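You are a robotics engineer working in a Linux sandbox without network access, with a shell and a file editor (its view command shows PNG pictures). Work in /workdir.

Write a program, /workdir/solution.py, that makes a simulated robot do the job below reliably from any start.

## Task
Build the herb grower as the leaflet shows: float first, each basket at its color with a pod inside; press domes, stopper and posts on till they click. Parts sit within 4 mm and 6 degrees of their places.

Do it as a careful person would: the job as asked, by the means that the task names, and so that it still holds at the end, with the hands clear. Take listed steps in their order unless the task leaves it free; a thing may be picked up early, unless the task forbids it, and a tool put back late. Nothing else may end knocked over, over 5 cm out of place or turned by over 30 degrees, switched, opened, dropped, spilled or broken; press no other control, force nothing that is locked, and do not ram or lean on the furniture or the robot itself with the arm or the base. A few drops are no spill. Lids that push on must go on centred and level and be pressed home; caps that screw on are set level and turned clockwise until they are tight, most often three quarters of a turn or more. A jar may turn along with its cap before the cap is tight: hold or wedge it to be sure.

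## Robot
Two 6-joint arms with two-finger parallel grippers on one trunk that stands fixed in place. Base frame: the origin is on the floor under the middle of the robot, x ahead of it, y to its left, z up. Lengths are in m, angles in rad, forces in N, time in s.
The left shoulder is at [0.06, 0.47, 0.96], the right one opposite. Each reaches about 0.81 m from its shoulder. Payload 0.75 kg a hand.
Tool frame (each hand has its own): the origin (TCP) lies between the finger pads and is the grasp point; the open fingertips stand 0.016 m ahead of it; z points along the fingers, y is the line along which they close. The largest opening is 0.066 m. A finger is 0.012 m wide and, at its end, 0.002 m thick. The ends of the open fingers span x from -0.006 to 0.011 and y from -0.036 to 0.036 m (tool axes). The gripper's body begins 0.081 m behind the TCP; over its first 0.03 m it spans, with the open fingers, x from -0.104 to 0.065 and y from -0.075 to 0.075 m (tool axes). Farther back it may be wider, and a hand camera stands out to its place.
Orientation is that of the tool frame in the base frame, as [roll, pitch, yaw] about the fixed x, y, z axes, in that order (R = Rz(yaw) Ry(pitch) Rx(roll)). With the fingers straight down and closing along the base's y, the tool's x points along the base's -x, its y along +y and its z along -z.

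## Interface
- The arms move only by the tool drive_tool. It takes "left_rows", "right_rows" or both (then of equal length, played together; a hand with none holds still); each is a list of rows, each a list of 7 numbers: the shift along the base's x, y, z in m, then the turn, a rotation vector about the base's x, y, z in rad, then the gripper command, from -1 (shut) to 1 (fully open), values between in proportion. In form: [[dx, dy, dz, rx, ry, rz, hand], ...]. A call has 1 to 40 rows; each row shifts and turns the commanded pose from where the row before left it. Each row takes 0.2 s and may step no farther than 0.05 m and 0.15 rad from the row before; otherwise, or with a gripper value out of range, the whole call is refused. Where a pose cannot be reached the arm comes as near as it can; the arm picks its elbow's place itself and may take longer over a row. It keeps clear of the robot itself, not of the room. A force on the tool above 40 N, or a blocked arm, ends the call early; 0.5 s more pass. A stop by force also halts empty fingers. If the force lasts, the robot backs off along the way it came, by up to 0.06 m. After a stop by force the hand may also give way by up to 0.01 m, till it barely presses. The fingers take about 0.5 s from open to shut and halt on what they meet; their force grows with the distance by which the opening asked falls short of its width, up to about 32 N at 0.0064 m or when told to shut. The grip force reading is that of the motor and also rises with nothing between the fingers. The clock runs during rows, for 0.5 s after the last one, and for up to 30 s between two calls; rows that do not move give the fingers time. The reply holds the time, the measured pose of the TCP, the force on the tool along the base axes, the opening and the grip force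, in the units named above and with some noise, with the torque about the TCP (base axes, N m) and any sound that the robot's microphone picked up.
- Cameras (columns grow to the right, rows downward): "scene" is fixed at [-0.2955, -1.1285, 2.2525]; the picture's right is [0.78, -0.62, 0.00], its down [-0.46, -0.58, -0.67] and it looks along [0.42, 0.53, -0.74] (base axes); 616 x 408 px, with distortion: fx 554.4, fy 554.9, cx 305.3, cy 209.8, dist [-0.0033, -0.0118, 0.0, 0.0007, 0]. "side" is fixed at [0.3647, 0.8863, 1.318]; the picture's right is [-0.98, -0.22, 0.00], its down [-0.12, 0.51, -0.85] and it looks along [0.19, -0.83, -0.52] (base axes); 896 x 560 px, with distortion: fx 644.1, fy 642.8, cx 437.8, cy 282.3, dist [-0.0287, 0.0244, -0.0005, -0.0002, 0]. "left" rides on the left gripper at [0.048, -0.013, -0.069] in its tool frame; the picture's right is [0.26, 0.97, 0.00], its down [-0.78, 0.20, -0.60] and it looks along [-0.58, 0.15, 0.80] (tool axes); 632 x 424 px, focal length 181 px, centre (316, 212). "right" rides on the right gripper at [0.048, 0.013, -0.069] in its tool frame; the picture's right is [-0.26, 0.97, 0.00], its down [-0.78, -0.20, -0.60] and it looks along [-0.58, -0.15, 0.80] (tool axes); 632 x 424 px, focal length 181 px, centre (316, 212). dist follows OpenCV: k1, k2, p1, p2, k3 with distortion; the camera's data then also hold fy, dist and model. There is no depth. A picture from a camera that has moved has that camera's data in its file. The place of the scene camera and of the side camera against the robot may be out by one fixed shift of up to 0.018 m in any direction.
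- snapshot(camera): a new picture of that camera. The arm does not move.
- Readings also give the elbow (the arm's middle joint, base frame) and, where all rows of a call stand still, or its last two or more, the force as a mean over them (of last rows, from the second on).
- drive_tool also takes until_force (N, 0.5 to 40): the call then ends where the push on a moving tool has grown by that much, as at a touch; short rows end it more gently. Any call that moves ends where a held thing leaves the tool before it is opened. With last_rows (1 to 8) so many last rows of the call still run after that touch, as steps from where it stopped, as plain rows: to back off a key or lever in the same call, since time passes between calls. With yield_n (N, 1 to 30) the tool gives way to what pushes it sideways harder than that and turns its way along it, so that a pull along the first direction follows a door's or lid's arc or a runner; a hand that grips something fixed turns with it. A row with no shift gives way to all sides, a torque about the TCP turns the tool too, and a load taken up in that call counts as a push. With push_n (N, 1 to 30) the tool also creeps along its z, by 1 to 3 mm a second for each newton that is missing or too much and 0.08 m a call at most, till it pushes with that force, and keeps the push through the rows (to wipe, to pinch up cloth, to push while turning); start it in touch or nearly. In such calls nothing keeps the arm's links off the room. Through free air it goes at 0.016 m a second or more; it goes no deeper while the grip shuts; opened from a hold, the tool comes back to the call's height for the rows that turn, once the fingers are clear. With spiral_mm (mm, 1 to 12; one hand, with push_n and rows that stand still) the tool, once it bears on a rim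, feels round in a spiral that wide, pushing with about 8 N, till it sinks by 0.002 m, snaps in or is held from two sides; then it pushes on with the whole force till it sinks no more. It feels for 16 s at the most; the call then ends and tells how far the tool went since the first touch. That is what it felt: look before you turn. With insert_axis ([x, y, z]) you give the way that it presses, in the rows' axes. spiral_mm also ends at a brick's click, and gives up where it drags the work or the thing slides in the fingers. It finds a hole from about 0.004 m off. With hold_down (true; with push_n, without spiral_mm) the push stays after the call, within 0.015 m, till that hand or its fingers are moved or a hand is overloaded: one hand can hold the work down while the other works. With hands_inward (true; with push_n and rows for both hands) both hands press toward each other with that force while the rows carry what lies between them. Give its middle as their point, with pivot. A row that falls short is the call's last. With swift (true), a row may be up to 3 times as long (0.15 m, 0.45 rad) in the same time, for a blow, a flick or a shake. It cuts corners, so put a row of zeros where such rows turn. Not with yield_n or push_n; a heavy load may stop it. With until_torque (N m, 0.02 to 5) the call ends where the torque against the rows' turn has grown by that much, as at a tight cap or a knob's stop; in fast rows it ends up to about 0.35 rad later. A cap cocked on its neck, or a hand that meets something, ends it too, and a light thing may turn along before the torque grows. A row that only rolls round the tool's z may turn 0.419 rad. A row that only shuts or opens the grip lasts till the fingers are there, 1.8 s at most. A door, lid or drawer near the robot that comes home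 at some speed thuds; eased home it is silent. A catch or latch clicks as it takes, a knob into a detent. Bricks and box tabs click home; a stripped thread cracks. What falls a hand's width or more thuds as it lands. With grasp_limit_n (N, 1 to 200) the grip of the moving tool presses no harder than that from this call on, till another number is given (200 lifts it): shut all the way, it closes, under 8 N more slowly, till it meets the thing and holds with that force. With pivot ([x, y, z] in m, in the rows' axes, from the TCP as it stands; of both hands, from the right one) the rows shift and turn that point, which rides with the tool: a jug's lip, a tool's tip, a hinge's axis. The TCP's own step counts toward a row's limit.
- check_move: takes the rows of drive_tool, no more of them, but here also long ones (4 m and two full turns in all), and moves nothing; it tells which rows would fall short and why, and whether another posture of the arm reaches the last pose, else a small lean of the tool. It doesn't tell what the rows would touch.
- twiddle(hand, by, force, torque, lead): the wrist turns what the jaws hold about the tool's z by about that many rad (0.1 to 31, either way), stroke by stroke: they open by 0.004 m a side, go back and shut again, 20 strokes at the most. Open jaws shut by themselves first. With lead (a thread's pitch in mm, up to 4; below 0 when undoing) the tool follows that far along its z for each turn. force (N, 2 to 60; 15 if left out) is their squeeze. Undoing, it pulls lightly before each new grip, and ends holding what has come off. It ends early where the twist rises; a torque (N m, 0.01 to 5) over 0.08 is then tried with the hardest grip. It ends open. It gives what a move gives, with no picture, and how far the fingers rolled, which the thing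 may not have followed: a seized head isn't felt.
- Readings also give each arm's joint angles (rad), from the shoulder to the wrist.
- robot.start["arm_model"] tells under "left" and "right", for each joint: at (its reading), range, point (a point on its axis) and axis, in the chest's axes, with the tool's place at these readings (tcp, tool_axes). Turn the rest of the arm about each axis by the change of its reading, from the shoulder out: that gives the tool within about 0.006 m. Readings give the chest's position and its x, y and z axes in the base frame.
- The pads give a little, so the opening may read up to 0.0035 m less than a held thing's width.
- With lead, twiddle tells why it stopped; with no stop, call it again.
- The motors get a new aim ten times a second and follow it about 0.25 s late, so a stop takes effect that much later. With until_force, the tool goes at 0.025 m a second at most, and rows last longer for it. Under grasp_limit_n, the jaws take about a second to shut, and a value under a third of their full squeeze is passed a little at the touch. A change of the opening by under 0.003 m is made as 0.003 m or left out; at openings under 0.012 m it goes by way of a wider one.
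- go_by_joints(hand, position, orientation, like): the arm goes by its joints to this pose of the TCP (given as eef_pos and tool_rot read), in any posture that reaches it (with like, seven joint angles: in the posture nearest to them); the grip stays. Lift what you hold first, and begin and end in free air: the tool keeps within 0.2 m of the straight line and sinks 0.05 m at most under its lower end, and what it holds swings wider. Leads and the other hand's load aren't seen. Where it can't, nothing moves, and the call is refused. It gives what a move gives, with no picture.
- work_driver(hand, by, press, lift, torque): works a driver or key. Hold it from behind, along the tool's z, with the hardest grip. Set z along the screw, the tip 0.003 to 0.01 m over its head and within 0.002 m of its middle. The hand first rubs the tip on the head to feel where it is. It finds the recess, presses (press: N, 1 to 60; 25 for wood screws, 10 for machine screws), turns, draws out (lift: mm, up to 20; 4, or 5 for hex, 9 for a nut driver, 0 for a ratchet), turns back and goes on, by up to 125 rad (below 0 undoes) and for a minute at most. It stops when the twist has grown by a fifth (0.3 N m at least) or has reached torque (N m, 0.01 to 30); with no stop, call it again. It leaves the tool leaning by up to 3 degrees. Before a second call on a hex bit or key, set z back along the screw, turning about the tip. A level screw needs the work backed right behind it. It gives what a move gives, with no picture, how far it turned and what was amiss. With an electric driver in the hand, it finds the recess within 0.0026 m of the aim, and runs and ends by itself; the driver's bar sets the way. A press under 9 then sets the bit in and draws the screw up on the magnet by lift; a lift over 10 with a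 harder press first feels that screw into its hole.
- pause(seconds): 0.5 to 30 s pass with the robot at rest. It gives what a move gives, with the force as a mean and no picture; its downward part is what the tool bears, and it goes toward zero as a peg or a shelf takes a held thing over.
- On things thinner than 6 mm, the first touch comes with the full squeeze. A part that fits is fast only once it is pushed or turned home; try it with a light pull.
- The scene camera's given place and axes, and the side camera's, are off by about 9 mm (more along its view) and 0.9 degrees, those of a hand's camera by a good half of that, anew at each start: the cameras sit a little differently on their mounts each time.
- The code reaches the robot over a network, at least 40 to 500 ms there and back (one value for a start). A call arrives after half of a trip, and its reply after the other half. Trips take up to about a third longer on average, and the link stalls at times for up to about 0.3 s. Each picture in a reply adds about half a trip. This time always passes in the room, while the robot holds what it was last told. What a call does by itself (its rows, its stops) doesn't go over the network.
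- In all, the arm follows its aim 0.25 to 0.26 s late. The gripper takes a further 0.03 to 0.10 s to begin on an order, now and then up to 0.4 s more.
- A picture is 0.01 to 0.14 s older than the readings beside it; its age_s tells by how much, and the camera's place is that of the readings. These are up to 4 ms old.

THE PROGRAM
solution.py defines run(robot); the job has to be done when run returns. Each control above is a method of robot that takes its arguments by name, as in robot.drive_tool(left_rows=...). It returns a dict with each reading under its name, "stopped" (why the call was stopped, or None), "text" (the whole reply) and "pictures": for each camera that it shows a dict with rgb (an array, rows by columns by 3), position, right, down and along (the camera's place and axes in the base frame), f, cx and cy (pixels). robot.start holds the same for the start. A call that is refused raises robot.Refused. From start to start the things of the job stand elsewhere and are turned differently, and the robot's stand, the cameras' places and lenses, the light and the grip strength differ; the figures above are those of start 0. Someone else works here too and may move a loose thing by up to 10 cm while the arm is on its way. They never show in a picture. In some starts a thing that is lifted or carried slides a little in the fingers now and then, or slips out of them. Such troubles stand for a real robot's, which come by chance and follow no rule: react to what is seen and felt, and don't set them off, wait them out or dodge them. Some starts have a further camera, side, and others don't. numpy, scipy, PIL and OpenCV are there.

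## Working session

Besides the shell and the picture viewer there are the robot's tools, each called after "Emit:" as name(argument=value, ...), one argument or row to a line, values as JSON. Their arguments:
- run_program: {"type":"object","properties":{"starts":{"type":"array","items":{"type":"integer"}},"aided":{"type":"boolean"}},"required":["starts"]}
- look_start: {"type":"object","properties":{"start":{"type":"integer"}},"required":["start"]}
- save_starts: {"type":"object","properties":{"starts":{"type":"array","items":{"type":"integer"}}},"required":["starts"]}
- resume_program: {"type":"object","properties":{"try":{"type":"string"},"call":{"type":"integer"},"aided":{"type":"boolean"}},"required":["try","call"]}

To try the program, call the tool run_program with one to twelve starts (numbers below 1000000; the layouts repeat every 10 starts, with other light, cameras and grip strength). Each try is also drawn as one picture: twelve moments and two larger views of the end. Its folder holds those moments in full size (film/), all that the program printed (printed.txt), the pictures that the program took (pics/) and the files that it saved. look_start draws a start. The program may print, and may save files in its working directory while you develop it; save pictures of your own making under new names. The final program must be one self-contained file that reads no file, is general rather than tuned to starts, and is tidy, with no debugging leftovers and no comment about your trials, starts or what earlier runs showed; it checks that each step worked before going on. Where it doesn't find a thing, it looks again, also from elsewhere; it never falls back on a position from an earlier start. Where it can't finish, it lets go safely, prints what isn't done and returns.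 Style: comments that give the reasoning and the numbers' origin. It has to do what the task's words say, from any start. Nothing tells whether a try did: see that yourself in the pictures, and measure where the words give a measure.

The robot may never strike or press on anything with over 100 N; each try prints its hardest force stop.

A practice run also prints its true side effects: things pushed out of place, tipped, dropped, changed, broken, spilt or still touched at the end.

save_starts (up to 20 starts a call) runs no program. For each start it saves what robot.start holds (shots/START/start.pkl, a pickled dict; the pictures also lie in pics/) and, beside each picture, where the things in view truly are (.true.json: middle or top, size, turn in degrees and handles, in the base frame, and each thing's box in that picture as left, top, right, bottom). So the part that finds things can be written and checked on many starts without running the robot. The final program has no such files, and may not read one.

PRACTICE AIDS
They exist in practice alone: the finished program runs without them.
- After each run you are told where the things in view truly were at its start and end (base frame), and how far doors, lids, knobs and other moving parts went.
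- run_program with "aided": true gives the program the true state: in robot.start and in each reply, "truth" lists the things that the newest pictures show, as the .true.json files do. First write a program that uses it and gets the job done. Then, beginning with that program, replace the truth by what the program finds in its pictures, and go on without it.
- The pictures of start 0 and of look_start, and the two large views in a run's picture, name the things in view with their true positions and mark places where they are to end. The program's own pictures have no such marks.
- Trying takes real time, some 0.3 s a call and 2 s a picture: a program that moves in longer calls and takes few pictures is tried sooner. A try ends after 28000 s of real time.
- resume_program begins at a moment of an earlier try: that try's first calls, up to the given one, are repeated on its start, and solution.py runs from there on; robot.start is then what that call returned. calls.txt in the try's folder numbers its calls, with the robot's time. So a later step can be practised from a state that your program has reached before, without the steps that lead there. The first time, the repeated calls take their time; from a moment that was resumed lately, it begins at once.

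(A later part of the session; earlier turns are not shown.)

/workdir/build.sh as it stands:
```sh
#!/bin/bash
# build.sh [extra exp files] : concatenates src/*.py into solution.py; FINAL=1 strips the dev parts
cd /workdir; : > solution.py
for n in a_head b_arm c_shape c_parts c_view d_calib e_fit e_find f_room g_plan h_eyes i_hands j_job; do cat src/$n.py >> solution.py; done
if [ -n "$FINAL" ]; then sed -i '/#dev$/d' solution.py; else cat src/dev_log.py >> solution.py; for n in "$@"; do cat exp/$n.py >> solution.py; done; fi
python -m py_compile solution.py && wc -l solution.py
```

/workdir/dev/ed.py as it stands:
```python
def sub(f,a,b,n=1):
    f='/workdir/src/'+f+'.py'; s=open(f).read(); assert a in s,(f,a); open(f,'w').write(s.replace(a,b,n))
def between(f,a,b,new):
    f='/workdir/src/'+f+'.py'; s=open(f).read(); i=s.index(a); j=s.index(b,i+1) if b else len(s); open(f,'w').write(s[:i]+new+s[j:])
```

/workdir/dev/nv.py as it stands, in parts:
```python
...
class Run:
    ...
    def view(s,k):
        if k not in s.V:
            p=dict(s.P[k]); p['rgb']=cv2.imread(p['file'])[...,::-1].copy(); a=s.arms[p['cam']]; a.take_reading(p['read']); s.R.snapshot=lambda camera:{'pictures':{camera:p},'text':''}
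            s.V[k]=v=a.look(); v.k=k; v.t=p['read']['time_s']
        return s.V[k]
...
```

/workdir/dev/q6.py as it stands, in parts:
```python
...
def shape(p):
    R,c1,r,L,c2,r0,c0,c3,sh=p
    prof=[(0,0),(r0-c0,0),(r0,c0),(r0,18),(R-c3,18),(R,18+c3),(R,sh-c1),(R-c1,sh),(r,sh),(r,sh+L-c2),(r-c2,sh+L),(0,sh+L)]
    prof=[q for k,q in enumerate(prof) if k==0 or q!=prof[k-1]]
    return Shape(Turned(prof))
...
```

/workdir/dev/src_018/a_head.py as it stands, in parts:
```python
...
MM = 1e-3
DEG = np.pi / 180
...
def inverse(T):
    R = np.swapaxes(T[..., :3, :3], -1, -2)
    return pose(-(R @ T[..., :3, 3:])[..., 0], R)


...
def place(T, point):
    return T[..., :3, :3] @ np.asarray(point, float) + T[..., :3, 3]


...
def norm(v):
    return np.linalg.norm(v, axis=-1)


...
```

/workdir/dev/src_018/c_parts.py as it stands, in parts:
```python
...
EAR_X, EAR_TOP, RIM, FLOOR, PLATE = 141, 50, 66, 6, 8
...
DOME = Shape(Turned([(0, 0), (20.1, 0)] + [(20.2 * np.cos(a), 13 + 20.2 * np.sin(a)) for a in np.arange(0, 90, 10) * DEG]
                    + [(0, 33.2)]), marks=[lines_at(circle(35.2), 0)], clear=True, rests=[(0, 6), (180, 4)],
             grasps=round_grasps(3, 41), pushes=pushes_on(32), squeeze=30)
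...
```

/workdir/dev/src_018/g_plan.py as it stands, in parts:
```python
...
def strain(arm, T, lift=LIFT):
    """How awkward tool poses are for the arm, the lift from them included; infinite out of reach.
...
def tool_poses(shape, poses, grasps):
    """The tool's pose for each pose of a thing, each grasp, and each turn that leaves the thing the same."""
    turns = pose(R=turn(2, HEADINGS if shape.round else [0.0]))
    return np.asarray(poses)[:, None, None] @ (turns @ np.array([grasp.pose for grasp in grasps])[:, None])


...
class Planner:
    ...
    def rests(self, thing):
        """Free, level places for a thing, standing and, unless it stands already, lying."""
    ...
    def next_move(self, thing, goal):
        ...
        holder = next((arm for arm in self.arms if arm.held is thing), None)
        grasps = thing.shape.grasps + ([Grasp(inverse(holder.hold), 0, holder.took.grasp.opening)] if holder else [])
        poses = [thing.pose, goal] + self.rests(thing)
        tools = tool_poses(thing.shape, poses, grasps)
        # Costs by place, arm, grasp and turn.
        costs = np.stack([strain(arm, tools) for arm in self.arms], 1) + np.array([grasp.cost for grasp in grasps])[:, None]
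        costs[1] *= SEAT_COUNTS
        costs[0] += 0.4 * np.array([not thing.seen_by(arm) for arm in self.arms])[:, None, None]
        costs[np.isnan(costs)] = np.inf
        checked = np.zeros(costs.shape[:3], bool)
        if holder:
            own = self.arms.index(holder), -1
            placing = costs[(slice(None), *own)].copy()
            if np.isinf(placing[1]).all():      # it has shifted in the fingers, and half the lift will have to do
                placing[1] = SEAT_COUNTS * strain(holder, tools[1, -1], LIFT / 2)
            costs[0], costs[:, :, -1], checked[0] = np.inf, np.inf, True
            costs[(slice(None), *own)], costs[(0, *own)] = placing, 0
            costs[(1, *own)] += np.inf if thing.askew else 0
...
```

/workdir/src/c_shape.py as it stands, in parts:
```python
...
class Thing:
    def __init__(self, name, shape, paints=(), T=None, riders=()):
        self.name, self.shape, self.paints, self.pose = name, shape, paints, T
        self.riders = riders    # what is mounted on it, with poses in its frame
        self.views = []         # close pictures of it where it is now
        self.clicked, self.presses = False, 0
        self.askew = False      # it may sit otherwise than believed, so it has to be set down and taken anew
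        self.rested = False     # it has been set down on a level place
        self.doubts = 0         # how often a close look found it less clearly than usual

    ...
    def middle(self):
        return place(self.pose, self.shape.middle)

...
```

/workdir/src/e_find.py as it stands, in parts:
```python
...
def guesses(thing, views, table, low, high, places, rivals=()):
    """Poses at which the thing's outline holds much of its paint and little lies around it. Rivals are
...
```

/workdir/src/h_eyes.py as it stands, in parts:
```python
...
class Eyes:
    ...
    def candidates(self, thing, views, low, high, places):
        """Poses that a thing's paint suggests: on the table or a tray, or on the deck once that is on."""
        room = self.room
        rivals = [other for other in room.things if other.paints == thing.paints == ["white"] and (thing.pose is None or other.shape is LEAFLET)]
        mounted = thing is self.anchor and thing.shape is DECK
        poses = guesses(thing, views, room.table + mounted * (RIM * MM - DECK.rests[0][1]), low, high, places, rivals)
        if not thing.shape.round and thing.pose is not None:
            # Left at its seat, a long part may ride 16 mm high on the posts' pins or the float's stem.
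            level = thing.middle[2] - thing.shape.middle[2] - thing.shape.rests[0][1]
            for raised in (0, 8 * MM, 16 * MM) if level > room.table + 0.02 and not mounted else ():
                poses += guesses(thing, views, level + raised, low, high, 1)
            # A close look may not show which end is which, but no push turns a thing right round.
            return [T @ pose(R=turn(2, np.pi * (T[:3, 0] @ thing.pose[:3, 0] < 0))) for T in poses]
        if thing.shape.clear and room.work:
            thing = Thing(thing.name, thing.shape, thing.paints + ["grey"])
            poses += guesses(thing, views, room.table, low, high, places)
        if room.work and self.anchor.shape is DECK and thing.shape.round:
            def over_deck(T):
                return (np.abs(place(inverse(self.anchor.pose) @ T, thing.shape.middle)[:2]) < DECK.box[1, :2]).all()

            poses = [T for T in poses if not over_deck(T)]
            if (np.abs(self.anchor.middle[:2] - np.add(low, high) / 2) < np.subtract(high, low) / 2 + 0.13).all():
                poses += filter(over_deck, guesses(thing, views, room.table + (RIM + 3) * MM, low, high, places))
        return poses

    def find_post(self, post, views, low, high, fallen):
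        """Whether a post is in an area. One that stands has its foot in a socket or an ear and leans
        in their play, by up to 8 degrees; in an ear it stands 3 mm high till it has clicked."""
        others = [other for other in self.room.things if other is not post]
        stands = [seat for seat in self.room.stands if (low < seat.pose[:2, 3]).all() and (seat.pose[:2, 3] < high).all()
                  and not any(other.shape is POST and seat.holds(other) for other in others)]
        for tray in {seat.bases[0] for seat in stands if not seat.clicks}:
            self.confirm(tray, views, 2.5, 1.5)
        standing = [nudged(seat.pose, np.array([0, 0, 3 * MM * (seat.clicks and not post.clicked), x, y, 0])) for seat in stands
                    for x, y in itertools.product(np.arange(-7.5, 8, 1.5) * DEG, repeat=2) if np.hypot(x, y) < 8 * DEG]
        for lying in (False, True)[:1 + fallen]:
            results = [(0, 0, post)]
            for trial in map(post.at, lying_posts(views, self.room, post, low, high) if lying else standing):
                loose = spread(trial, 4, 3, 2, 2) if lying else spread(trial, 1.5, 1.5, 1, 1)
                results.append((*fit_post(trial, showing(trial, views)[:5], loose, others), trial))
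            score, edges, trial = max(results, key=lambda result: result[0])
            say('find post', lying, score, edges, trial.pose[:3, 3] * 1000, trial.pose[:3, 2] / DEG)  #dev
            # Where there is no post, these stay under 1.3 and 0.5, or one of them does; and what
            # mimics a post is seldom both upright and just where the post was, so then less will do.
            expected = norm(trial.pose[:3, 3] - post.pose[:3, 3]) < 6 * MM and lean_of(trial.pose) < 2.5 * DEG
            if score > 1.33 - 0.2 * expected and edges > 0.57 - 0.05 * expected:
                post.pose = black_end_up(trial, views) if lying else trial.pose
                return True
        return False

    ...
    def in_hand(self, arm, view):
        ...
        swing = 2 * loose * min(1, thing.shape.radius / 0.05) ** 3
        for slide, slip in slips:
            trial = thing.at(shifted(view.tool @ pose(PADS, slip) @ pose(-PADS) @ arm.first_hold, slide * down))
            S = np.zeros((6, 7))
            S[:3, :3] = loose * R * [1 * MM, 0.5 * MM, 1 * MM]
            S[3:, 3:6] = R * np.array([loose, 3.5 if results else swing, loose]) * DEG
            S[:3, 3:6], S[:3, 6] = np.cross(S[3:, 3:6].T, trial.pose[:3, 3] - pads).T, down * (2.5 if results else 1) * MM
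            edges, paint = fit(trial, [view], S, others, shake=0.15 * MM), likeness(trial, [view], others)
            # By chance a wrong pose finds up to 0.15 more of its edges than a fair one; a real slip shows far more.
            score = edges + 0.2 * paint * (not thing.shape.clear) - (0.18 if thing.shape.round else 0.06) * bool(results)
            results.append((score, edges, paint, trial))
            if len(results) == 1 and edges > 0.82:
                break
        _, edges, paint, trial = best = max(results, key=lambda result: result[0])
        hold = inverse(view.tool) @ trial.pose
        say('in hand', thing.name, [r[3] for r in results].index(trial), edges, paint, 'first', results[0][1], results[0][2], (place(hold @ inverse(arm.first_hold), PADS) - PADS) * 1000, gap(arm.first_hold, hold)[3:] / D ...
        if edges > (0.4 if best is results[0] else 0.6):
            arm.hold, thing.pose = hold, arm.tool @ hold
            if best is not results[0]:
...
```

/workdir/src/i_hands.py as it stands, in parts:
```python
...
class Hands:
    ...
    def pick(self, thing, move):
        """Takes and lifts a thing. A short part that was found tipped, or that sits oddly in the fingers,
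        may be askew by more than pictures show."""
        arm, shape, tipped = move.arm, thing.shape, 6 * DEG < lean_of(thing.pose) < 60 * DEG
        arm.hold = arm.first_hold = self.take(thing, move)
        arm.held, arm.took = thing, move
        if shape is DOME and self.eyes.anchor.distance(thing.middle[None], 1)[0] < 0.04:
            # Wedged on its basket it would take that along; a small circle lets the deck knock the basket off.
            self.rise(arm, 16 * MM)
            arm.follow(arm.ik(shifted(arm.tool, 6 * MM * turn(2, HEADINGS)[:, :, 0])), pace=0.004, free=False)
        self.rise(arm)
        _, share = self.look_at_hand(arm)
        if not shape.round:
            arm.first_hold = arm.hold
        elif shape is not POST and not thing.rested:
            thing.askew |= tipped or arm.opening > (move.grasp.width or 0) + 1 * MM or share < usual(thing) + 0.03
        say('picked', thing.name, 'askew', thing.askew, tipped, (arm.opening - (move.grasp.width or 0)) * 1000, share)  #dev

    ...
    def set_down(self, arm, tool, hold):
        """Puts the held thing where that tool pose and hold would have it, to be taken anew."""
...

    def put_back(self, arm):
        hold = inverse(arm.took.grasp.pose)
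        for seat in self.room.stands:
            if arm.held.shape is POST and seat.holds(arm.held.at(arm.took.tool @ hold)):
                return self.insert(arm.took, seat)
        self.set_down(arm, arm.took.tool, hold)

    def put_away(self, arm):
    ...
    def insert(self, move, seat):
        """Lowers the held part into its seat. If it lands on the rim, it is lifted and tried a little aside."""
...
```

```bash
cd /workdir && cat src/e_find.py | sed -n 1,200p; cat src/e_fit.py
```

```text
# ---------------------------------------------------------------- finding things

CELL = 3 * MM


def white_of(views):
    """What a camera makes of white: the brightest 3 % of its pixels show the trough, lamp or leaflet.
    The cast is taken from those that are not overexposed."""
    def brightest(colours):
        return hue_of(np.median(colours[colours.min(1) >= np.percentile(colours.min(1), 97)], 0))

    colours = np.vstack([view.rgb[view.clear > 0][::7] for view in views])
    return np.append(brightest(colours[colours.max(1) < 245])[:2], brightest(colours)[2])


def paints_of(views, tray):
    """The paints as the camera that took these pictures sees them. A dome differs from the tray by less
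    than white can be judged, so once the small tray is found, both are reckoned from its own colour."""
    paints, white = np.float32(list(PAINTS.values())), white_of(views)
    paints[:, :3] += white
    if tray.pose is not None:
        points, colours = carry(tray.pose, grid((-0.15, -0.05), (0.15, 0.115), 8 * MM, 8 * MM).reshape(-1, 3)), []
        for view in views:
            pixels, depth = view.project(points)
            colours += list(view.at(view.rgb, pixels[(view.at(view.clear, pixels) > 0) & (depth > 0.03) & (depth < 0.45)]))
        if len(colours) > 100:
            paints[np.isin(list(PAINTS), ["grey", "clear"]), :3] += np.median(hue_of(colours), 0) - white - LIT_TRAY
    return paints


def votes(views, paints, points):
    """For each point, the share of the pictures that show one of the paints there; near ones count more."""
    agree, total = 0, 0.3
    for view in views:
        pixels, depth = view.project(points)
        weight = view.at(view.clear, pixels) * (depth > 0.03) * 0.3 / np.maximum(norm(points - view.eye), 0.2)
        agree, total = agree + weight * view.at(view.shows(paints), pixels), total + weight
    return agree / total


def grid(low, high, z, cell=CELL):
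    x, y = np.meshgrid(np.arange(low[0], high[0], cell), np.arange(low[1], high[1], cell), indexing="ij")
    return np.stack([x, y, 0 * x + z], -1)


def stencil(thing, z):
    """A level cut through a thing: above 0 within its outline, below 0 in a band around it."""
    half = CELL * np.ceil(thing.shape.radius / CELL + 5)
    solid = thing.distance(grid((-half, -half), (half + CELL / 2,) * 2, z)) < 1 * MM
    inside = np.zeros(solid.shape, np.uint8)
    cv2.drawContours(inside, cv2.findContours(np.uint8(solid), cv2.RETR_EXTERNAL, cv2.CHAIN_APPROX_NONE)[0], -1, 1, -1)
    away = cv2.distanceTransform(1 - inside, cv2.DIST_L2, 5)
    band = (away > 1) & (away < 5.5)
    return np.float32(inside / max(inside.sum(), 1) - band / max(band.sum(), 1))


def guesses(thing, views, table, low, high, places, rivals=()):
    """Poses at which the thing's outline holds much of its paint and little lies around it. Rivals are
    other things of that paint; none is made within 2 cm of them or behind one that leans."""
    shape, ways, scores = thing.shape, [], []
    for lean, support in shape.rests:
        model = thing.at(shape.resting((table + support) * UP, lean))
        if shape.round:
            heights = table + support + np.ptp(carry(model.pose, shape.skin)[:, 2]) * np.array([0.3, 0.6, 0.88])
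        else:
            heights = table + support + np.array([1 * MM, shape.solids[0].top - 1 * MM])
        layers = [(np.float32(votes(views, thing.paints, grid(low, high, z))), stencil(model, z)) for z in heights]
        yaws = np.arange(0.0, 360, 4 if not shape.round else 15 if np.sin(lean) > 0.1 else 360)
        ways.append(np.array([shape.resting(support * UP, lean, yaw * DEG) for yaw in yaws]))
        scores.append(np.array([np.mean([matched(share, cut, yaw) for share, cut in layers], 0) for yaw in yaws]))
    spots, found = grid(low, high, table), []
    best = np.max([own.max(0) for own in scores], 0)
    for rival in rivals:
        off = carry(inverse(rival.pose), spots) - rival.shape.middle
        best[(np.abs(off) < rival.shape.box[1] - rival.shape.middle + 0.02)[..., :2].all(-1)] = 0
    for _ in range(places):
        if best.max() < 0.05:
            break
        apart = 0.7 * min(shape.radius, 0.045) if shape.round else 0.07
        near = norm(spots - spots[np.unravel_index(best.argmax(), best.shape)]) < apart
        best[near] = 0
        # Paint tells poorly which end is which, so each way of resting there gets its chance.
        for own_ways, own in zip(ways, scores):
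            here = own[:, near]
            way, spot = np.unravel_index(np.argsort(-here, axis=None)[:60 * len(here)], here.shape)
            poses = shifted(own_ways[way], spots[near][spot])
            merit = here[way, spot] - (overhang(thing, poses, views) if shape.round else 0)
            for _ in range(4 if shape.round else 2):
                if np.isfinite(merit.max()):
                    found.append(poses[merit.argmax()])
                    axis = 2 if shape.round else 0
                    merit[poses[:, :3, axis] @ found[-1][:3, axis] > np.cos(25 * DEG if shape.round else 1.5)] = -np.inf
    return found


def matched(share, cut, yaw, border=cv2.BORDER_REPLICATE):
    """A map filtered with a turned stencil. Paint that reaches the map's border goes on beyond it, as the floor's does."""
    turned = cv2.warpAffine(cut, cv2.getRotationMatrix2D((len(cut) // 2,) * 2, yaw, 1), cut.shape)
    return cv2.filter2D(share, -1, turned, borderType=border)


def overhang(thing, poses, views):
    """How far the thing would stick out of its paint at each pose, in mm on average. Only the table's
    paint is surely behind it; any other may be something in front, and counts half."""
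    points = carry(poses, thing.shape.skin[::len(thing.shape.skin) // 50 + 1])
    near, total = showing(thing.at(poses[0]), views)[:8], 0
    for view in near:
        pixels, depth = view.project(points)
        away = cv2.distanceTransform(np.uint8(~view.shows(thing.paints)), cv2.DIST_L2, 3)
        off = np.minimum(view.at(away, pixels) * depth / view.f / MM, 5) * view.at(view.clear, pixels)
        total += (off * (0.5 + 0.5 * view.at(view.shows(["table"]), pixels))).mean(1) / len(near)
    return total


def spread(thing, shift, height, lean, yaw):
    """How far a thing may be off (mm and degrees), turning about its middle; a post about its foot."""
    S = np.diag([shift * MM, shift * MM, height * MM, lean * DEG, lean * DEG, yaw * DEG])
    if thing.shape is not POST or lean_of(thing.pose) > 30 * DEG:
        S[:3, 3:] = np.cross(S[3:, 3:].T, thing.pose[:3, 3] - thing.middle).T
    return S


def likeness(thing, views, others):
    """How well the thing's outline and the patch of its paint overlap in the pictures, 0 to 1."""
    if not thing.paints:
        return 0.3              # bare metal mirrors its surroundings; its edges alone have to tell
    radius, paints = thing.shape.radius, thing.paints
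    trays = [other.distance(thing.middle[None], 1)[0] for other in others if other.shape in (SMALL_TRAY, LARGE_TRAY)]
    if thing.shape.clear and trays and min(trays) > 0.03:
        paints = paints + ["grey"]          # on anything darker than the tray a dome looks like the tray
    across, depths = np.linspace(-1.15, 1.15, 15) * radius, np.arange(-radius, radius, 3 * MM)
    both, either = 0, 5
    for view in views:
        sight = unit(thing.middle - view.eye)
        u = unit(np.cross(sight, view.camera[:3, 1] + view.camera[:3, 0]))
        points = (thing.middle + across[:, None, None] * u + across[:, None] * np.cross(sight, u)).reshape(-1, 3)
        pixels, depth = view.project(points)
        seen = (view.at(view.clear, pixels) > 0) & (depth > 0.03)
        if seen.any():
            walk = points[seen, None] + depths[:, None] * unit(points[seen] - view.eye)[:, None]
            solid = thing.distance(walk, 0) < 0
            covered, painted = solid.any(1), view.at(view.shows(paints), pixels[seen])
            first = np.where(covered[:, None], walk[np.arange(len(walk)), solid.argmax(1)], points[seen])
            counts = view.unhidden(first, others)
            both, either = both + (covered & painted)[counts].sum(), either + (covered | painted)[counts].sum()
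    return both / either


def showing(thing, views):
    """The pictures that show some of the thing, the nearest first."""
    points = carry(thing.pose, thing.shape.skin)
    views = [view for view in views if view.at(view.clear, view.project(points)[0]).mean() > (0.3 if thing.shape.round else 0.12)]
    return sorted(views, key=lambda view: norm(view.eye - thing.middle))


def ranked(thing, poses, views, others, rough=True):
    """The thing fitted from each of the poses, as (score, edges, paint, thing), the best first."""
    trials = []
    for T in poses:
        trial, around = thing.at(T), others + [rider.at(T @ rider.pose) for rider in thing.riders]
        near = showing(trial, views)[:12]
        if trial.shape.round:
            loose = spread(trial, 5, 4, 4, 10) if 0.5 < lean_of(T) < 2.6 else spread(trial, 6, 6, 3, 3)
            edges = fit(trial, near, loose, around, (4, 3, 2, 1.5, 1))
        else:
            # Reaching far, a fit would use height and lean to put two parallel edges on one step.
            if rough:
                fit(trial, near, spread(trial, 6, 0.2, 0.02, 3), around, (6, 5, 4, 3, 2))
            edges = fit(trial, near, spread(trial, 3, 1.5, 0.4, 1.5), around, (2, 2, 1.5, 1, 1))
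        paint = likeness(trial, near, around)
        skin = carry(trial.pose, trial.shape.skin) + 4 * MM * UP          # clear of what it stands on
        # Where pictures leave it open, a thing is rather as it was than not, and rather not upside down.
        belief = 1.12 if T is thing.pose else 0.88 if lean_of(T) > 2.6 else 1
        if not any((other.distance(skin) < -2 * MM).mean() > 0.15
                   or other.shape is trial.shape and norm(other.middle - trial.middle) < 14 * MM for other in others):
            trials.append((belief * edges * (paint + 0.2), edges, paint, trial))
    return sorted(trials, key=lambda trial: -trial[0])


def tipped(thing):
    """Poses of a standing thing that leans, as on a tray's edge or a seat's rim."""
    return [pose(thing.middle, turn(2, heading) @ turn(1, lean * DEG)) @ pose(-thing.shape.middle)
            for lean in (14, 28) for heading in HEADINGS[::3]]


def on_edge(thing, others):
    """Whether a small thing stands partly on a tray and partly beside it."""
    trays = [other for other in others if other.shape in (SMALL_TRAY, LARGE_TRAY)]
    return any(abs(tray.shape.solids[0].section(x, y)) < thing.shape.box[1, 0] and z < thing.shape.middle[2] + 0.02
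               for tray in trays for x, y, z in [place(inverse(tray.pose), thing.middle)])


def second_thoughts(thing, trials, views, others):
    """A fit stays near where it began, so unless nearly all edges were found the best trial is tried again.
    A standing thing is tipped, if there is a reason why it might lean. A long thing is slid along its long
    edges, which fit anywhere, and then, as long as that helps, moved each way by the 5 mm between its edges."""
    def tried(poses, rough):
        return sorted(trials + ranked(trials[0][3], poses, views, others, rough), key=lambda trial: -trial[0])


# ---------------------------------------------------------------- fitting shapes to pictures

def pull(view, thing, others, reach, shake):
    """How one picture's steps pull on a thing: the least-squares equations (6 x 7) for a step of its
    pose, then how many of its edges lie on a step, and how many should. Shake is how far the camera
    may be from its reckoned place."""
    points, planes = view.edges(thing, others)
    if len(points) < 5:
        return np.zeros((6, 7)), 0, 0
    # A step of reach beyond the first is a pixel, or 1.5 mm where that is more.
    wide = 1 + (reach - 1) * np.clip(1.5 * MM * view.f / np.median(view.project(points)[1]), 1, 4)
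    off, sure, scale = view.steps_near(points, planes, wide)
    # Edge points less than 4 pixels apart share their errors and count as one.
    crowd = np.minimum(1, scale * 2.5 * MM / 4)
    weight = crowd * sure / (1 + (off / (0.6 * wide)) ** 2) / (0.5 ** 2 + (0.3 * MM * scale) ** 2)
    # Blur and round corners make a thing look up to a pixel larger or smaller all round, just as
    # if it were nearer or farther. That and the shake are each picture's own unknowns.
    swell = planes @ unit(points.mean(0) - view.eye)
    swell *= (0.7 + 0.2 * MM * scale) / max(swell.std(), 1e-3)
    J = np.c_[scale[:, None] * np.c_[planes, np.cross(points - thing.pose[:3, 3], planes)], off]
    own = np.c_[scale[:, None] * planes * shake, swell]
    mixed = own.T @ (weight[:, None] * J)
    A = J.T @ (weight[:, None] * J) - mixed.T @ np.linalg.solve(own.T @ (weight[:, None] * own) + np.eye(4), mixed)
    return A[:6], (crowd * sure * (np.abs(off) < 0.8 + 0.4 * MM * scale)).sum(), crowd.sum()


def fit(thing, views, spread, others=(), reaches=(4, 3, 2, 1.5, 1, 1), shake=0.5 * MM):
    """Moves a thing till its edges lie on the pictures' steps, and returns the share of them that do.
    The spread says how far it may be from where it was: a matrix whose columns are such steps."""
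    start, x = thing.pose, np.zeros(spread.shape[1])            # in units of the spread
    for reach in reaches:
        A, found, sought = map(sum, zip((np.zeros((6, 7)), 0, 5), *(pull(view, thing, others, reach, shake) for view in views)))
        x -= np.linalg.solve(spread.T @ A[:, :6] @ spread + np.eye(len(x)), x - spread.T @ A[:, 6])
        thing.pose = nudged(start, spread @ x)
    return found / sought


def fit_post(post, views, spread, others=(), shake=0.5 * MM):
    """Fits a post, and returns a score and the share of its edges that fit. Its long sides fit however
    far it slides or tips toward the camera, so the edges of its lower pin, its foot and its tip count extra."""
    score = edges = fit(post, views, spread, others, (3, 2, 1.5, 1, 1), shake)
    for view in views:
        points, planes = view.edges(post, others)
        if len(points):
            off, sure, scale = view.steps_near(points, planes, 1)
            good = sure ** 2 * np.exp(-(off / (0.8 + 0.2 * MM * scale)) ** 2)
            part = np.digitize(carry(inverse(post.pose), points)[:, 2] / MM, (POST_PIN + 0.5, 50, 171))
            score += np.bincount(part, good, 4) / (np.bincount(part, None, 4) + 2) @ (1, 0.4, 0, 0.7) / len(views)
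    return score, edges
```

```bash
cd /workdir && cp -r src dev/src_019 && python - <<'E'
import sys
sys.path.insert(0,'dev')
from ed import *
# A
sub('h_eyes','''        in their play, by up to 8 degrees; in an ear it stands 3 mm high till it has clicked."""
        others = [other for other in self.room.things if other is not post]
''','''        in their play, by up to 8 degrees. In an ear it stands 3 mm high till it has clicked, and then
        leans by less than 2 degrees."""
        others, play = [other for other in self.room.things if other is not post], (2 if post.clicked else 8) * DEG
''')
sub('h_eyes','if np.hypot(x, y) < 8 * DEG]','if np.hypot(x, y) < play]')
# B
sub('h_eyes','''            # By chance a wrong pose finds up to 0.15 more of its edges than a fair one; a real slip shows far more.
            score = edges + 0.2 * paint * (not thing.shape.clear) - (0.18 if thing.shape.round else 0.06) * bool(results)
''','''            # By chance a wrong pose finds up to 0.17 more of its edges than a fair one; a real slip shows far more.
            # A long part's swing leaves less doubt than its slide.
            slid = norm(place(trial.pose @ inverse(view.tool @ arm.first_hold), pads) - pads) / MM
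            doubt = 0.18 if thing.shape.round else min(0.06 + 0.03 * slid, 0.2)
            score = edges + 0.2 * paint * (not thing.shape.clear) - doubt * bool(results)
''')
# C
sub('c_shape','''        self.doubts = 0 ''','''        self.home = None        # where a long part was first taken from
        self.doubts = 0 ''')
sub('i_hands','''        arm.held, arm.took = thing, move
        if shape is DOME''','''        arm.held, arm.took = thing, move
        if thing.home is None and not shape.round:
            thing.home = thing.pose
        if shape is DOME''')
sub('i_hands','''    def put_back(self, arm):
        hold = inverse(arm.took.grasp.pose)
''','''    def put_back(self, arm):
        """A long part goes back to its first place, since it would not balance on its seat's edge again."""
        hold = inverse(arm.took.grasp.pose)
''')
sub('i_hands','''        self.set_down(arm, arm.took.tool, hold)
''','''        self.set_down(arm, arm.took.tool if arm.held.home is None else arm.held.home @ arm.took.grasp.pose, hold)
''')
sub('g_plan','''        costs[np.isnan(costs)] = np.inf
''','''        if thing.home is not None:              # a hand that takes it again should be able to put it back
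            costs[0] += 2 * np.isinf([strain(arm, tool_poses(thing.shape, [thing.home], grasps)[0]) for arm in self.arms])
        costs[np.isnan(costs)] = np.inf
''')
# D
sub('h_eyes','''            # Left at its seat, a long part may ride 16 mm high on the posts' pins or the float's stem.
            level = thing.middle[2] - thing.shape.middle[2] - thing.shape.rests[0][1]
            for raised in (0, 8 * MM, 16 * MM) if level > room.table + 0.02 and not mounted else ():
                poses += guesses(thing, views, level + raised, low, high, 1)
''','''            if thing.home is not None and not mounted:
                # A long part that has been carried may have dropped on the table or a tray. Left at its
                # seat, it may ride 16 mm high on the posts' pins or the float's stem.
                foot, levels = thing.middle[2] - thing.shape.middle[2], [room.table, room.table + PLATE * MM]
                if foot > room.table + 0.04:
                    levels += [foot, foot + 8 * MM, foot + 16 * MM]
                for level in levels:
                    poses += guesses(thing, views, level - thing.shape.rests[0][1], low, high, 1)
''')
E
grep -n "put_back" src/*.py; ./build.sh; cat dev/fake2.py | head -60
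```

```text
src/i_hands.py:210:    def put_back(self, arm):
src/i_hands.py:221:            self.put_back(arm)
src/j_job.py:146:            self.hands.put_back(holder)         # a long part hides too much to search with it in hand
src/j_job.py:155:                self.hands.put_back(holder)
2560 solution.py
# kinematic stand-in with blind vision stubs: catches plain bugs in planning/handling. usage: fake2.py 20 21 ..
import sys,os,pickle,numpy as np,time
sys.path.insert(0,'/workdir/dev')
from fake import *
D='/tmp/f'+sys.argv[1]; os.makedirs(D,exist_ok=True); os.chdir(D)
for k in('pose','norm','UP','MM','DEG','lean_of'): globals()[k]=G[k]
def go(s):
    r=R(f'/workdir/runs/007_start{s}'); F=pickle.load(open(f'/workdir/runs/007_start{s}/found.pkl','rb')); G['_D'].clear()
    for p in r.start['pictures'].values(): p['rgb']=np.zeros((424,632,3),np.uint8)
    def stock(j):
        by={}
        for n,T in F: by.setdefault(n,[]).append(T)
        for n,L in dict(trough=[j.trough],deck=[j.deck],lamp=[j.lamp],float=[j.float],stopper=[j.stopper],pod=j.pods,dome=j.domes,post=j.posts,small=j.trays[:1],large=j.trays[1:],leaflet=[j.leaflet],**{c:[b] for c,b in zip(G['COLOURS'],j.baskets)}).items():
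            for t,T in zip(L,by[n]):
                t.pose=T; t.pose=G['levelled'](t); j.room.things.append(t)
        j.room.table=np.mean([t.pose[2,3] for t in j.trays]); j.room.work=[j.trough]
        t=j.stopper; on=j.room.distance((t.middle*[1,1,0]+(j.room.table+.004)*UP)[None],[t],False)[0]<0
        t.pose=t.shape.resting(t.middle*[1,1,0]+(j.room.table+.008*on)*UP,*((np.pi/2,np.arctan2(t.pose[1,2],t.pose[0,2])) if s in(25,26) else ()))
        if j.lamp.pose[:3,0]@j.deck.pose[:3,0]<0: j.lamp.pose=j.lamp.pose@pose(R=G['turn'](2,np.pi))
        for a in j.arms: a.paints=np.float32(list(G['PAINTS'].values())); j.hands.rise(a,max(1.04-a.tcp[2],.005))
    G['Job'].take_stock=stock
    G['fit']=lambda t,*a,**k:1.; G['likeness']=lambda *a:.5; G['guesses']=lambda *a:[]; G['Eyes'].find_post=lambda *a:True; G['fit_post']=lambda *a,**k:(2,1)
    take=G.setdefault('_take',G['Hands'].take)
    def take2(h,t,m): r.w=m.grasp.width or .03; return take(h,t,m)
    G['Hands'].take=take2
    drive=r.drive_tool
    def d2(**kw):
        o=drive(**kw)
        for h in r.a:
            if o[h+'_grip_width']<1e-4: o[h+'_grip_width']=r.w
        o['text']='heard: snap' if np.random.rand()<.15 else ''; return o
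    r.drive_tool=d2; G['note']=lambda *a:0
    t=time.time(); G['run'](r); print(s,'sim',round(r.t),'cpu',round(time.time()-t)); os.system(f"grep -v '!' out.txt > out{s}.txt; grep -E 'TROUBLE|pull|improv' out{s}.txt")
for s in sys.argv[1:]: go(int(s))
```

```bash
cd /workdir && (timeout 550 python dev/fake2.py 22 2>&1 | tail -8) 
```

```text
14 pull? worst inf 3.74 [-100.   20.    0.    0.    0.   30.]
54 pull? worst 3.74 3.74 [-0. -0.  0.  0.  0.  0.]
22 sim 1418 cpu 24
```

```bash
cd /workdir && cat src/a_head.py src/c_view.py; sed -n 200,263p src/e_find.py
```

```text
"""Builds the herb grower: float, deck, baskets, pods, domes, stopper, posts and lamp bar.

Lengths are in metres and angles in radians; a pose is a 4 x 4 matrix in the base frame.
"""
import contextlib
import copy
import functools
import itertools
import re

import cv2
import numpy as np
from scipy.linalg import block_diag
from scipy.ndimage import map_coordinates
from scipy.sparse import coo_matrix
from scipy.sparse.csgraph import connected_components
from scipy.spatial import ConvexHull
from scipy.spatial.transform import Rotation

MM = 1e-3
DEG = np.pi / 180
UP = np.array([0.0, 0.0, 1.0])


class Trouble(Exception):
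    """A step that did not work; the caller looks again and tries once more."""


# ---------------------------------------------------------------- geometry

def turn(axis, angle):
    """Rotation matrices about axis 0, 1 or 2, for an angle or an array of angles."""
    angle = np.asarray(angle, float)
    i, j = (axis + 1) % 3, (axis + 2) % 3
    R = np.zeros(angle.shape + (3, 3))
    R[..., axis, axis] = 1
    R[..., i, i] = R[..., j, j] = np.cos(angle)
    R[..., j, i] = np.sin(angle)
    R[..., i, j] = -R[..., j, i]
    return R


def pose(position=(0, 0, 0), R=np.eye(3)):
    position, R = np.asarray(position, float), np.asarray(R, float)
    T = np.zeros(np.broadcast_shapes(position.shape[:-1], R.shape[:-2]) + (4, 4))
    T[..., :3, :3], T[..., :3, 3], T[..., 3, 3] = R, position, 1
    return T


def inverse(T):
    R = np.swapaxes(T[..., :3, :3], -1, -2)
    return pose(-(R @ T[..., :3, 3:])[..., 0], R)


def carry(T, points):
    """Points of a frame (n x 3) in the axes that its pose, or each of its poses, is given in."""
    return np.asarray(points, float) @ np.swapaxes(T[..., :3, :3], -1, -2) + T[..., None, :3, 3]


def place(T, point):
    return T[..., :3, :3] @ np.asarray(point, float) + T[..., :3, 3]


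def shifted(T, shift):
    return pose(T[..., :3, 3] + shift, T[..., :3, :3])


def spin(vector):
    return Rotation.from_rotvec(vector).as_matrix()


def spin_of(R):
    return Rotation.from_matrix(R).as_rotvec()


def nudged(T, step):
    """The pose shifted by step[:3] and turned about its own origin by step[3:]."""
    return pose(T[..., :3, 3] + step[..., :3], spin(step[..., 3:]) @ T[..., :3, :3])


def gap(A, B):
    """The step that takes pose A to pose B."""
    R = B[..., :3, :3] @ np.swapaxes(A[..., :3, :3], -1, -2)
    return np.concatenate([B[..., :3, 3] - A[..., :3, 3], spin_of(R)], -1)


def norm(v):
    return np.linalg.norm(v, axis=-1)


def unit(v):
    return v / np.maximum(norm(v), 1e-12)[..., None]


def heading_of(T):
    return np.arctan2(T[1, 0], T[0, 0])


def lean_of(T):
    """Angle between a frame's z and the vertical."""
    return np.arccos(np.clip(T[2, 2], -1, 1))


def tool_axes(heading, tilt):
    """Fingers down, closing level, with the camera looking toward the heading. A positive tilt
    swings the fingers forward, which lowers the camera and lengthens the reach."""
    return turn(2, heading) @ turn(1, np.pi - np.asarray(tilt))




# ---------------------------------------------------------------- pictures

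# A finger's blade and its root, as fitted to their outline in the hand camera's pictures: corners
# in tool x, y beyond the pad, and tool z.
FINGER = [np.array(corners) * MM for corners in (
    [(x, y, 16.8) for x in (-1.7, 9) for y in (-1, 2.7)] + [(-22, 3.5, -42), (23, 2, -32), (19, 24.5, -35)],
    [(-20, 4, -42), (-16, 11, -91), (39, 3, -66), (19, -1, -36), (24, 12, -43), (22.5, 34, -40), (36, 12, -68), (-14, 47, -72)])]

# Colours as measured in pictures, against the camera's white: the logarithms of red/green, of
# blue/green and of the brightness, then how far each varies with the shading.
PAINTS = {"white": (0.0, -0.01, -0.15, 0.035, 0.035, 0.2), "grey": (-0.015, 0.045, -0.72, 0.03, 0.03, 0.3),
          "clear": (-0.09, 0.04, -0.5, 0.03, 0.03, 0.2), "table": (0.155, -0.135, -1.0, 0.045, 0.045, 0.25),
          "peat": (0.28, -0.22, -1.4, 0.05, 0.05, 0.35), "bamboo": (0.14, -0.34, -0.31, 0.05, 0.07, 0.15),
          "cork": (0.27, -0.38, -0.7, 0.06, 0.07, 0.3), "orange": (0.68, -0.65, -1.06, 0.15, 0.15, 0.3),
          "green": (-0.48, -0.62, -1.4, 0.18, 0.25, 0.6), "purple": (0.3, 0.65, -1.25, 0.13, 0.22, 0.6),
          "yellow": (0.22, -0.9, -0.9, 0.11, 0.25, 0.55), "red": (1.0, -0.03, -1.45, 0.33, 0.12, 0.6),
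          "blue": (-0.42, 0.45, -1.15, 0.12, 0.12, 0.55), "other": (0.0, 0.0, -1.5, 0.6, 0.6, 1.2)}
LIT_TRAY = (-0.025, 0.048, -0.58)           # the open part of a tray, likewise


def hue_of(rgb):
    shade = np.log(np.asarray(rgb, np.float32) + 8)
    return shade @ np.float32([[1, 0, 1 / 3], [-1, -1, 1 / 3], [0, 1, 1 / 3]])


class View:
    """A hand camera's picture, with the joint readings that it was taken at."""

    def __init__(self, arm, picture, read):
        self.arm, self.read, self.opening = arm, read, arm.opening
        self.rgb = np.ascontiguousarray(picture["rgb"][..., :3])
        self.f, self.centre = picture["f"], np.array([picture["cx"], picture["cy"]]) - 0.5
        self.labels = self.labelled = None
        self.update()

    def tone(self):
        """On a log scale a step counts the same in light and shade. Colour counts double, as the
        clear domes differ from the tray in little else."""
        shade = np.log(self.rgb.astype(np.float32) + 30)
        return 2 * shade - shade.mean(-1, keepdims=True)

    def update(self):
        self.tool = self.arm.fk(self.read + self.arm.errors[:6])
        self.camera = self.arm.camera_at(self.read, self.arm.errors)
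        self.eye = self.camera[:3, 3]
        self.clear = np.zeros(self.rgb.shape[:2], np.uint8)
        self.clear[2:-2, 2:-2] = 1
        for piece, side in itertools.product(FINGER, (1, -1)):
            corners = (piece + [0, self.opening / 2, 0]) * [1, side, 1]
            pixels = np.clip(self.project(carry(self.tool, corners))[0], -2e4, 2e4)
            cv2.fillConvexPoly(self.clear, cv2.convexHull(np.int32(pixels)), 0)

    def from_tool(self):
        """The same picture in the tool's frame, where a held post keeps its place. Its top stands in
        front of the fingers, so they mask nothing."""
        view = copy.copy(self)
        view.tool, view.camera = pose(), inverse(self.tool) @ self.camera
        view.eye, view.clear = view.camera[:3, 3], np.pad(np.ones_like(self.clear[2:-2, 2:-2]), 2)
        return view

    def shows(self, paints):
        """Whether each pixel's likeliest paint is one of these."""
        if self.labelled is not self.arm.paints:
            hue = hue_of(cv2.GaussianBlur(self.rgb, (3, 3), 0))
            costs = [cv2.transform(np.square(hue - p[:3]), 0.5 / np.square([p[3:]])) + np.log(p[3:]).sum() for p in self.arm.paints]
            self.labels, self.labelled = np.argmin(costs, 0).astype(np.uint8), self.arm.paints
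            self.labels[(self.rgb.min(-1) > 215) & (self.rgb.max(-1) > 250)] = list(PAINTS).index("white")
        return np.isin(list(PAINTS), paints)[self.labels]

    def project(self, points):
        """Pixels and depths of points."""
        local = (points - self.eye) @ self.camera[:3, :3]
        depth = np.maximum(local[..., 2], 1e-6)
        return self.centre + self.f * local[..., :2] / depth[..., None], depth

    def rays(self, pixels):
        flat = (np.asarray(pixels, float) - self.centre) / self.f
        return unit(np.concatenate([flat, np.ones_like(flat[..., :1])], -1) @ self.camera[:3, :3].T)

    def at(self, image, pixels):
        """An image's nearest values at pixels; those outside it take the border's."""
        column = np.clip(pixels[..., 0] + 0.5, 0, image.shape[1] - 1).astype(int)
        return image[np.clip(pixels[..., 1] + 0.5, 0, image.shape[0] - 1).astype(int), column]

    def unhidden(self, points, things):
        """Which points no thing stands in front of."""
        steps = np.r_[np.arange(1, 30, 2), np.arange(30, 340, 4)] * MM
        toward, seen = unit(self.eye - points), np.ones(len(points), bool)
        for thing in things:
            # Most things are nowhere near the sight lines, and of the others only the box needs walking through.
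            near = np.flatnonzero(seen & (norm(np.cross(thing.middle - points, toward)) < thing.shape.radius))
            if len(near):
                start, along = carry(inverse(thing.pose), points[near]), toward[near] @ thing.pose[:3, :3] + 1e-12
                ends = np.sort((thing.shape.box[:, None] - start) / along, 0)
                enter, leave = np.maximum(ends[0].max(1), 0), np.minimum(ends[1].min(1), norm(self.eye - points[near]))
                far = enter[:, None] + steps[steps < (leave - enter).max()]
                ray, k = np.nonzero(far < leave[:, None])
                seen[near[ray[thing.shape.distance(start[ray] + far[ray, k, None] * along[ray]) < -0.3 * MM]]] = False
        return seen

    def edges(self, thing, others):
        """The thing's edges that this picture can show: their points, and the normals of the planes
        through them and the eye."""
        rows = thing.shape.edges(place(inverse(thing.pose), self.eye))
        points = carry(thing.pose, rows[:, :3])
        planes = np.cross(rows[:, 3:] @ thing.pose[:3, :3].T, unit(points - self.eye))
        pixels, depth = self.project(points)
        keep = (self.at(self.clear, pixels) > 0) & (depth > 0.03) & (norm(planes) > 0.2)
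        keep[keep] = self.unhidden(points[keep], [other for other in others if other is not thing] + [thing] * (not thing.shape.clear))
        return points[keep], unit(planes[keep])

    def steps_near(self, points, planes, reach):
        """Looks across each edge for a step in the picture, about reach pixels to either side.
        Returns how far off it is (pixels), how sure it is (0 to 1), and pixels per metre there."""
        pixels, depth = self.project(points)
        across = (planes @ self.camera[:3, :3])[:, :2]
        scale, across = self.f / depth / norm(across), unit(across)
        offsets = np.arange(-int(4 * reach + 4), int(4 * reach + 5)) / 2
        line = pixels[:, None] + offsets[:, None] * across[:, None]
        beside = (across[:, ::-1] * [1, -1])[:, None]
        tone = sum(cv2.remap(self.tone, np.float32(line + k * beside), None, cv2.INTER_LINEAR) for k in (-1, 0, 1)) / 3
        step = norm(tone[:, 3:] - tone[:, :-3]) * (self.at(self.clear, line[:, 3:]) & self.at(self.clear, line[:, :-3]))
        before, here, after, offsets = step[:, :-2], step[:, 1:-1], step[:, 2:], offsets[2:-3] + 0.25
        # Grain makes steps of about 0.03; from 0.1 on a step is surely an edge.
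        sure = ((here > before) & (here >= after) & (before > 0) & (after > 0)) * here ** 2 / (here ** 2 + 0.07 ** 2)
        best = (sure * here ** 0.3 * np.exp(-0.5 * (offsets / reach) ** 2)).argmax(1)
        before, here, after, sure = (a[np.arange(len(best)), best] for a in (before, here, after, sure))
        return offsets[best] + 0.25 * (after - before) / np.maximum(2 * here - before - after, 1e-6) * (sure > 0), sure, scale
        return sorted(trials + ranked(trials[0][3], poses, views, others, rough), key=lambda trial: -trial[0])

    if not trials or trials[0][1] > 0.8:
        return trials
    best = trials[0][3]
    if best.shape.round:
        may_lean = lean_of(best.pose) < 40 * DEG and best.shape is not POST and (thing.askew or on_edge(best, others))
        return tried(tipped(best) if may_lean else [], True)
    trials = tried([best.pose @ pose([side * far * MM, 0, 0]) for far in (0, 12, 25, 38, 51) for side in (1, -1)][1:], True)
    kicks = [(5, 0, 0, 0, 0, 0), (0, 4, 0, 0, 0, 0), (0, 0, 0, 0, 0, 2)]
    level = thing.pose is not None and (best.shape is TROUGH or thing.riders)
    if best.shape in (DECK, LAMP) and not level:            # left at their seats, these may lie askew
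        kicks += [(0, 0, 6, 0, 0, 0), (0, 0, 0, 4, 0, 0), (0, 0, 0, 10, 0, 0), (0, 0, 0, 0, 2.5, 0), (0, 0, 0, 0, 6, 0)]
    kicks = nudged(pose(), np.vstack([np.zeros(6), kicks, np.negative(kicks)]) * np.repeat([MM, DEG], 3))
    for _ in range(4):
        before, T = trials[0][1], trials[0][3].pose
        if level:
            T = pose([*T[:2, 3], thing.pose[2, 3]], turn(2, heading_of(T)))
        if before < 0.85:
            trials = tried(T @ kicks, False)
        if trials[0][1] < before + 0.02:
            break
    return trials


def lying_posts(views, room, post, low, high):
    """A post mirrors what is round it, so a lying one is found by its two long sides alone: in the
    pictures laid flat at the height of its axis, on the table, on a tray or across a tray's edge."""
    cell, found = 1.5 * MM, []
    sides = np.zeros((2, 101, 101), np.float32)
    sides[0, 5:-5, 45], sides[1, 5:-5, 55] = 1 / 91, 1 / 91
    for height in room.table + np.array([7.4, 11.4, 15.4]) * MM:
        spots, runs, total = grid(low, high, height, cell), 0, 0.3
        for view in views:
            pixels, depth = view.project(spots)
            flat = cv2.remap(view.tone, np.float32(pixels), None, cv2.INTER_LINEAR)
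            step = cv2.Sobel(flat, -1, 0, 1) + 1j * cv2.Sobel(flat, -1, 1, 0)
            weight = view.at(view.clear, pixels) * (depth > 0.03) * (0.2 / norm(spots - view.eye)) ** 2
            # Squared, a step's direction is the same from dark to light as from light to dark.
            runs, total = runs + weight * (step ** 2).sum(-1) / ((np.abs(step) ** 2).sum(-1) + 0.3 ** 2), total + weight
        runs *= (room.distance(spots + 3 * MM * UP, [post]) > 1 * MM) / total
        for yaw in range(0, 180, 3):
            along = np.float32(-(runs * np.exp(-2j * yaw * DEG)).real)
            both = np.minimum(*(matched(along, side, yaw, cv2.BORDER_CONSTANT) for side in sides))
            found.append((both.max(), spots.reshape(-1, 3)[both.argmax()], yaw * DEG))
    return [pose(spot, turn(2, yaw) @ turn(1, 90 * DEG)) @ pose(slide * MM * UP - POST.middle)
            for _, spot, yaw in sorted(found, key=lambda one: -one[0])[:10] for slide in range(-24, 25, 8)]


def black_end_up(post, views):
    """A post's pose, turned end over end if its top pin, which is black, seems to be the paler one."""
    pins = carry(post.pose, np.array([[5, 9, 13], [162, 166, 170]]).reshape(-1, 1) * MM * UP)
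    foot, top = sum(view.at(view.tone, view.project(pins)[0]).reshape(2, -1).mean(1) for view in showing(post, views)[:5])
    return post.pose if top < foot else post.pose @ pose(176 * MM * UP, turn(0, np.pi))


def leaflet_guesses(views, table):
    """Poses of the leaning card at which it is white just inside its foot and sides, and not just outside."""
    x, y, yaw = (a.ravel() for a in np.meshgrid(np.arange(0.6, 1, 0.012), np.arange(-0.3, 0.45, 0.024), np.arange(-42, 43, 6) * DEG))
    poses = pose(np.c_[x, y, 0 * x + table], turn(2, yaw) @ turn(1, -61 * DEG))
    rim = [[(inward, y, 0) for y in np.linspace(-180, 180, 9)]
           + [(x, side * (211 - inward), 0) for x in (40, 110, 180) for side in (1, -1)] for inward in (12, -12)]
    inside, outside = (votes(views, ["white"], carry(poses, np.array(points) * MM)).mean(1) for points in rim)
    return poses[np.argsort(outside - inside)[:3]]
```

```bash
cd /workdir && FINAL=1 ./build.sh && cp solution.py /tmp/final.py && ./build.sh && awk '{l=length($0); if(l>120)a++; if(l>130)b++; if(l>140)c++} END{print a,b,c}' /tmp/final.py; cat src/dev_log.py; cat build.sh
```

```text
2488 solution.py
2560 solution.py
59 17 2


import pickle as _pickle, time as _time
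np.set_printoptions(precision=1,suppress=True,linewidth=220)
_D={}
def say(*a):
    if 'out' not in _D: _D['out']=open('out.txt','w')
    print(f"{_D.get('t',0):.0f}",*[round(float(x),2) if isinstance(x,(float,np.floating)) else x for x in a],file=_D['out'],flush=True)
def note(tag,view,things,room):
    if 'notes' not in _D: _D['notes']=open('notes.pkl','wb')
    say(f'  [{_D["pics"]}]',tag)
    _pickle.dump(dict(tag=tag,pic=_D['pics'],t=_D['t'],errors=view.arm.errors,paints=view.arm.paints,read=view.read,things=[(t.name,t.pose) for t in things],room=[(t.name,t.pose) for t in room.things],table=room.table),_D['notes']); _D['notes'].flush()
class Log:
    def __init__(s,robot):
        s.r=robot; s.start=robot.start; s.Refused=robot.Refused; s.f=open('log.pkl','wb'); s.n=0; s.put('start',{},robot.start); _D['pics']=-1
    def put(s,name,kw,r):
        r=dict(r); r['pictures']={c:{k:v for k,v in p.items() if k!='rgb'} for c,p in r.get('pictures',{}).items()}; r['wall']=_time.time(); r['cpu']=_time.process_time()
        _pickle.dump((name,kw,r),s.f); s.f.flush(); _D['t']=r.get('time_s',_D.get('t',0))
        if name=='snapshot': _D['pics']+=1
        extra=[l for l in r.get('text','').split('\n') if name not in('start','snapshot') and l and not l.startswith(('time_s','left_','right_','chest','left joints allow','right joints allow','stops so far'))]
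        if extra: say('   !',s.n,' | '.join(extra)[:300])
    def __getattr__(s,name):
        def f(**kw):
            r=getattr(s.r,name)(**kw); s.n+=1; s.put(name,kw,r); return r
        return f
#!/bin/bash
# build.sh [extra exp files] : concatenates src/*.py into solution.py; FINAL=1 strips the dev parts
cd /workdir; : > solution.py
for n in a_head b_arm c_shape c_parts c_view d_calib e_fit e_find f_room g_plan h_eyes i_hands j_job; do cat src/$n.py >> solution.py; done
if [ -n "$FINAL" ]; then sed -i '/#dev$/d' solution.py; else cat src/dev_log.py >> solution.py; for n in "$@"; do cat exp/$n.py >> solution.py; done; fi
python -m py_compile solution.py && wc -l solution.py
```

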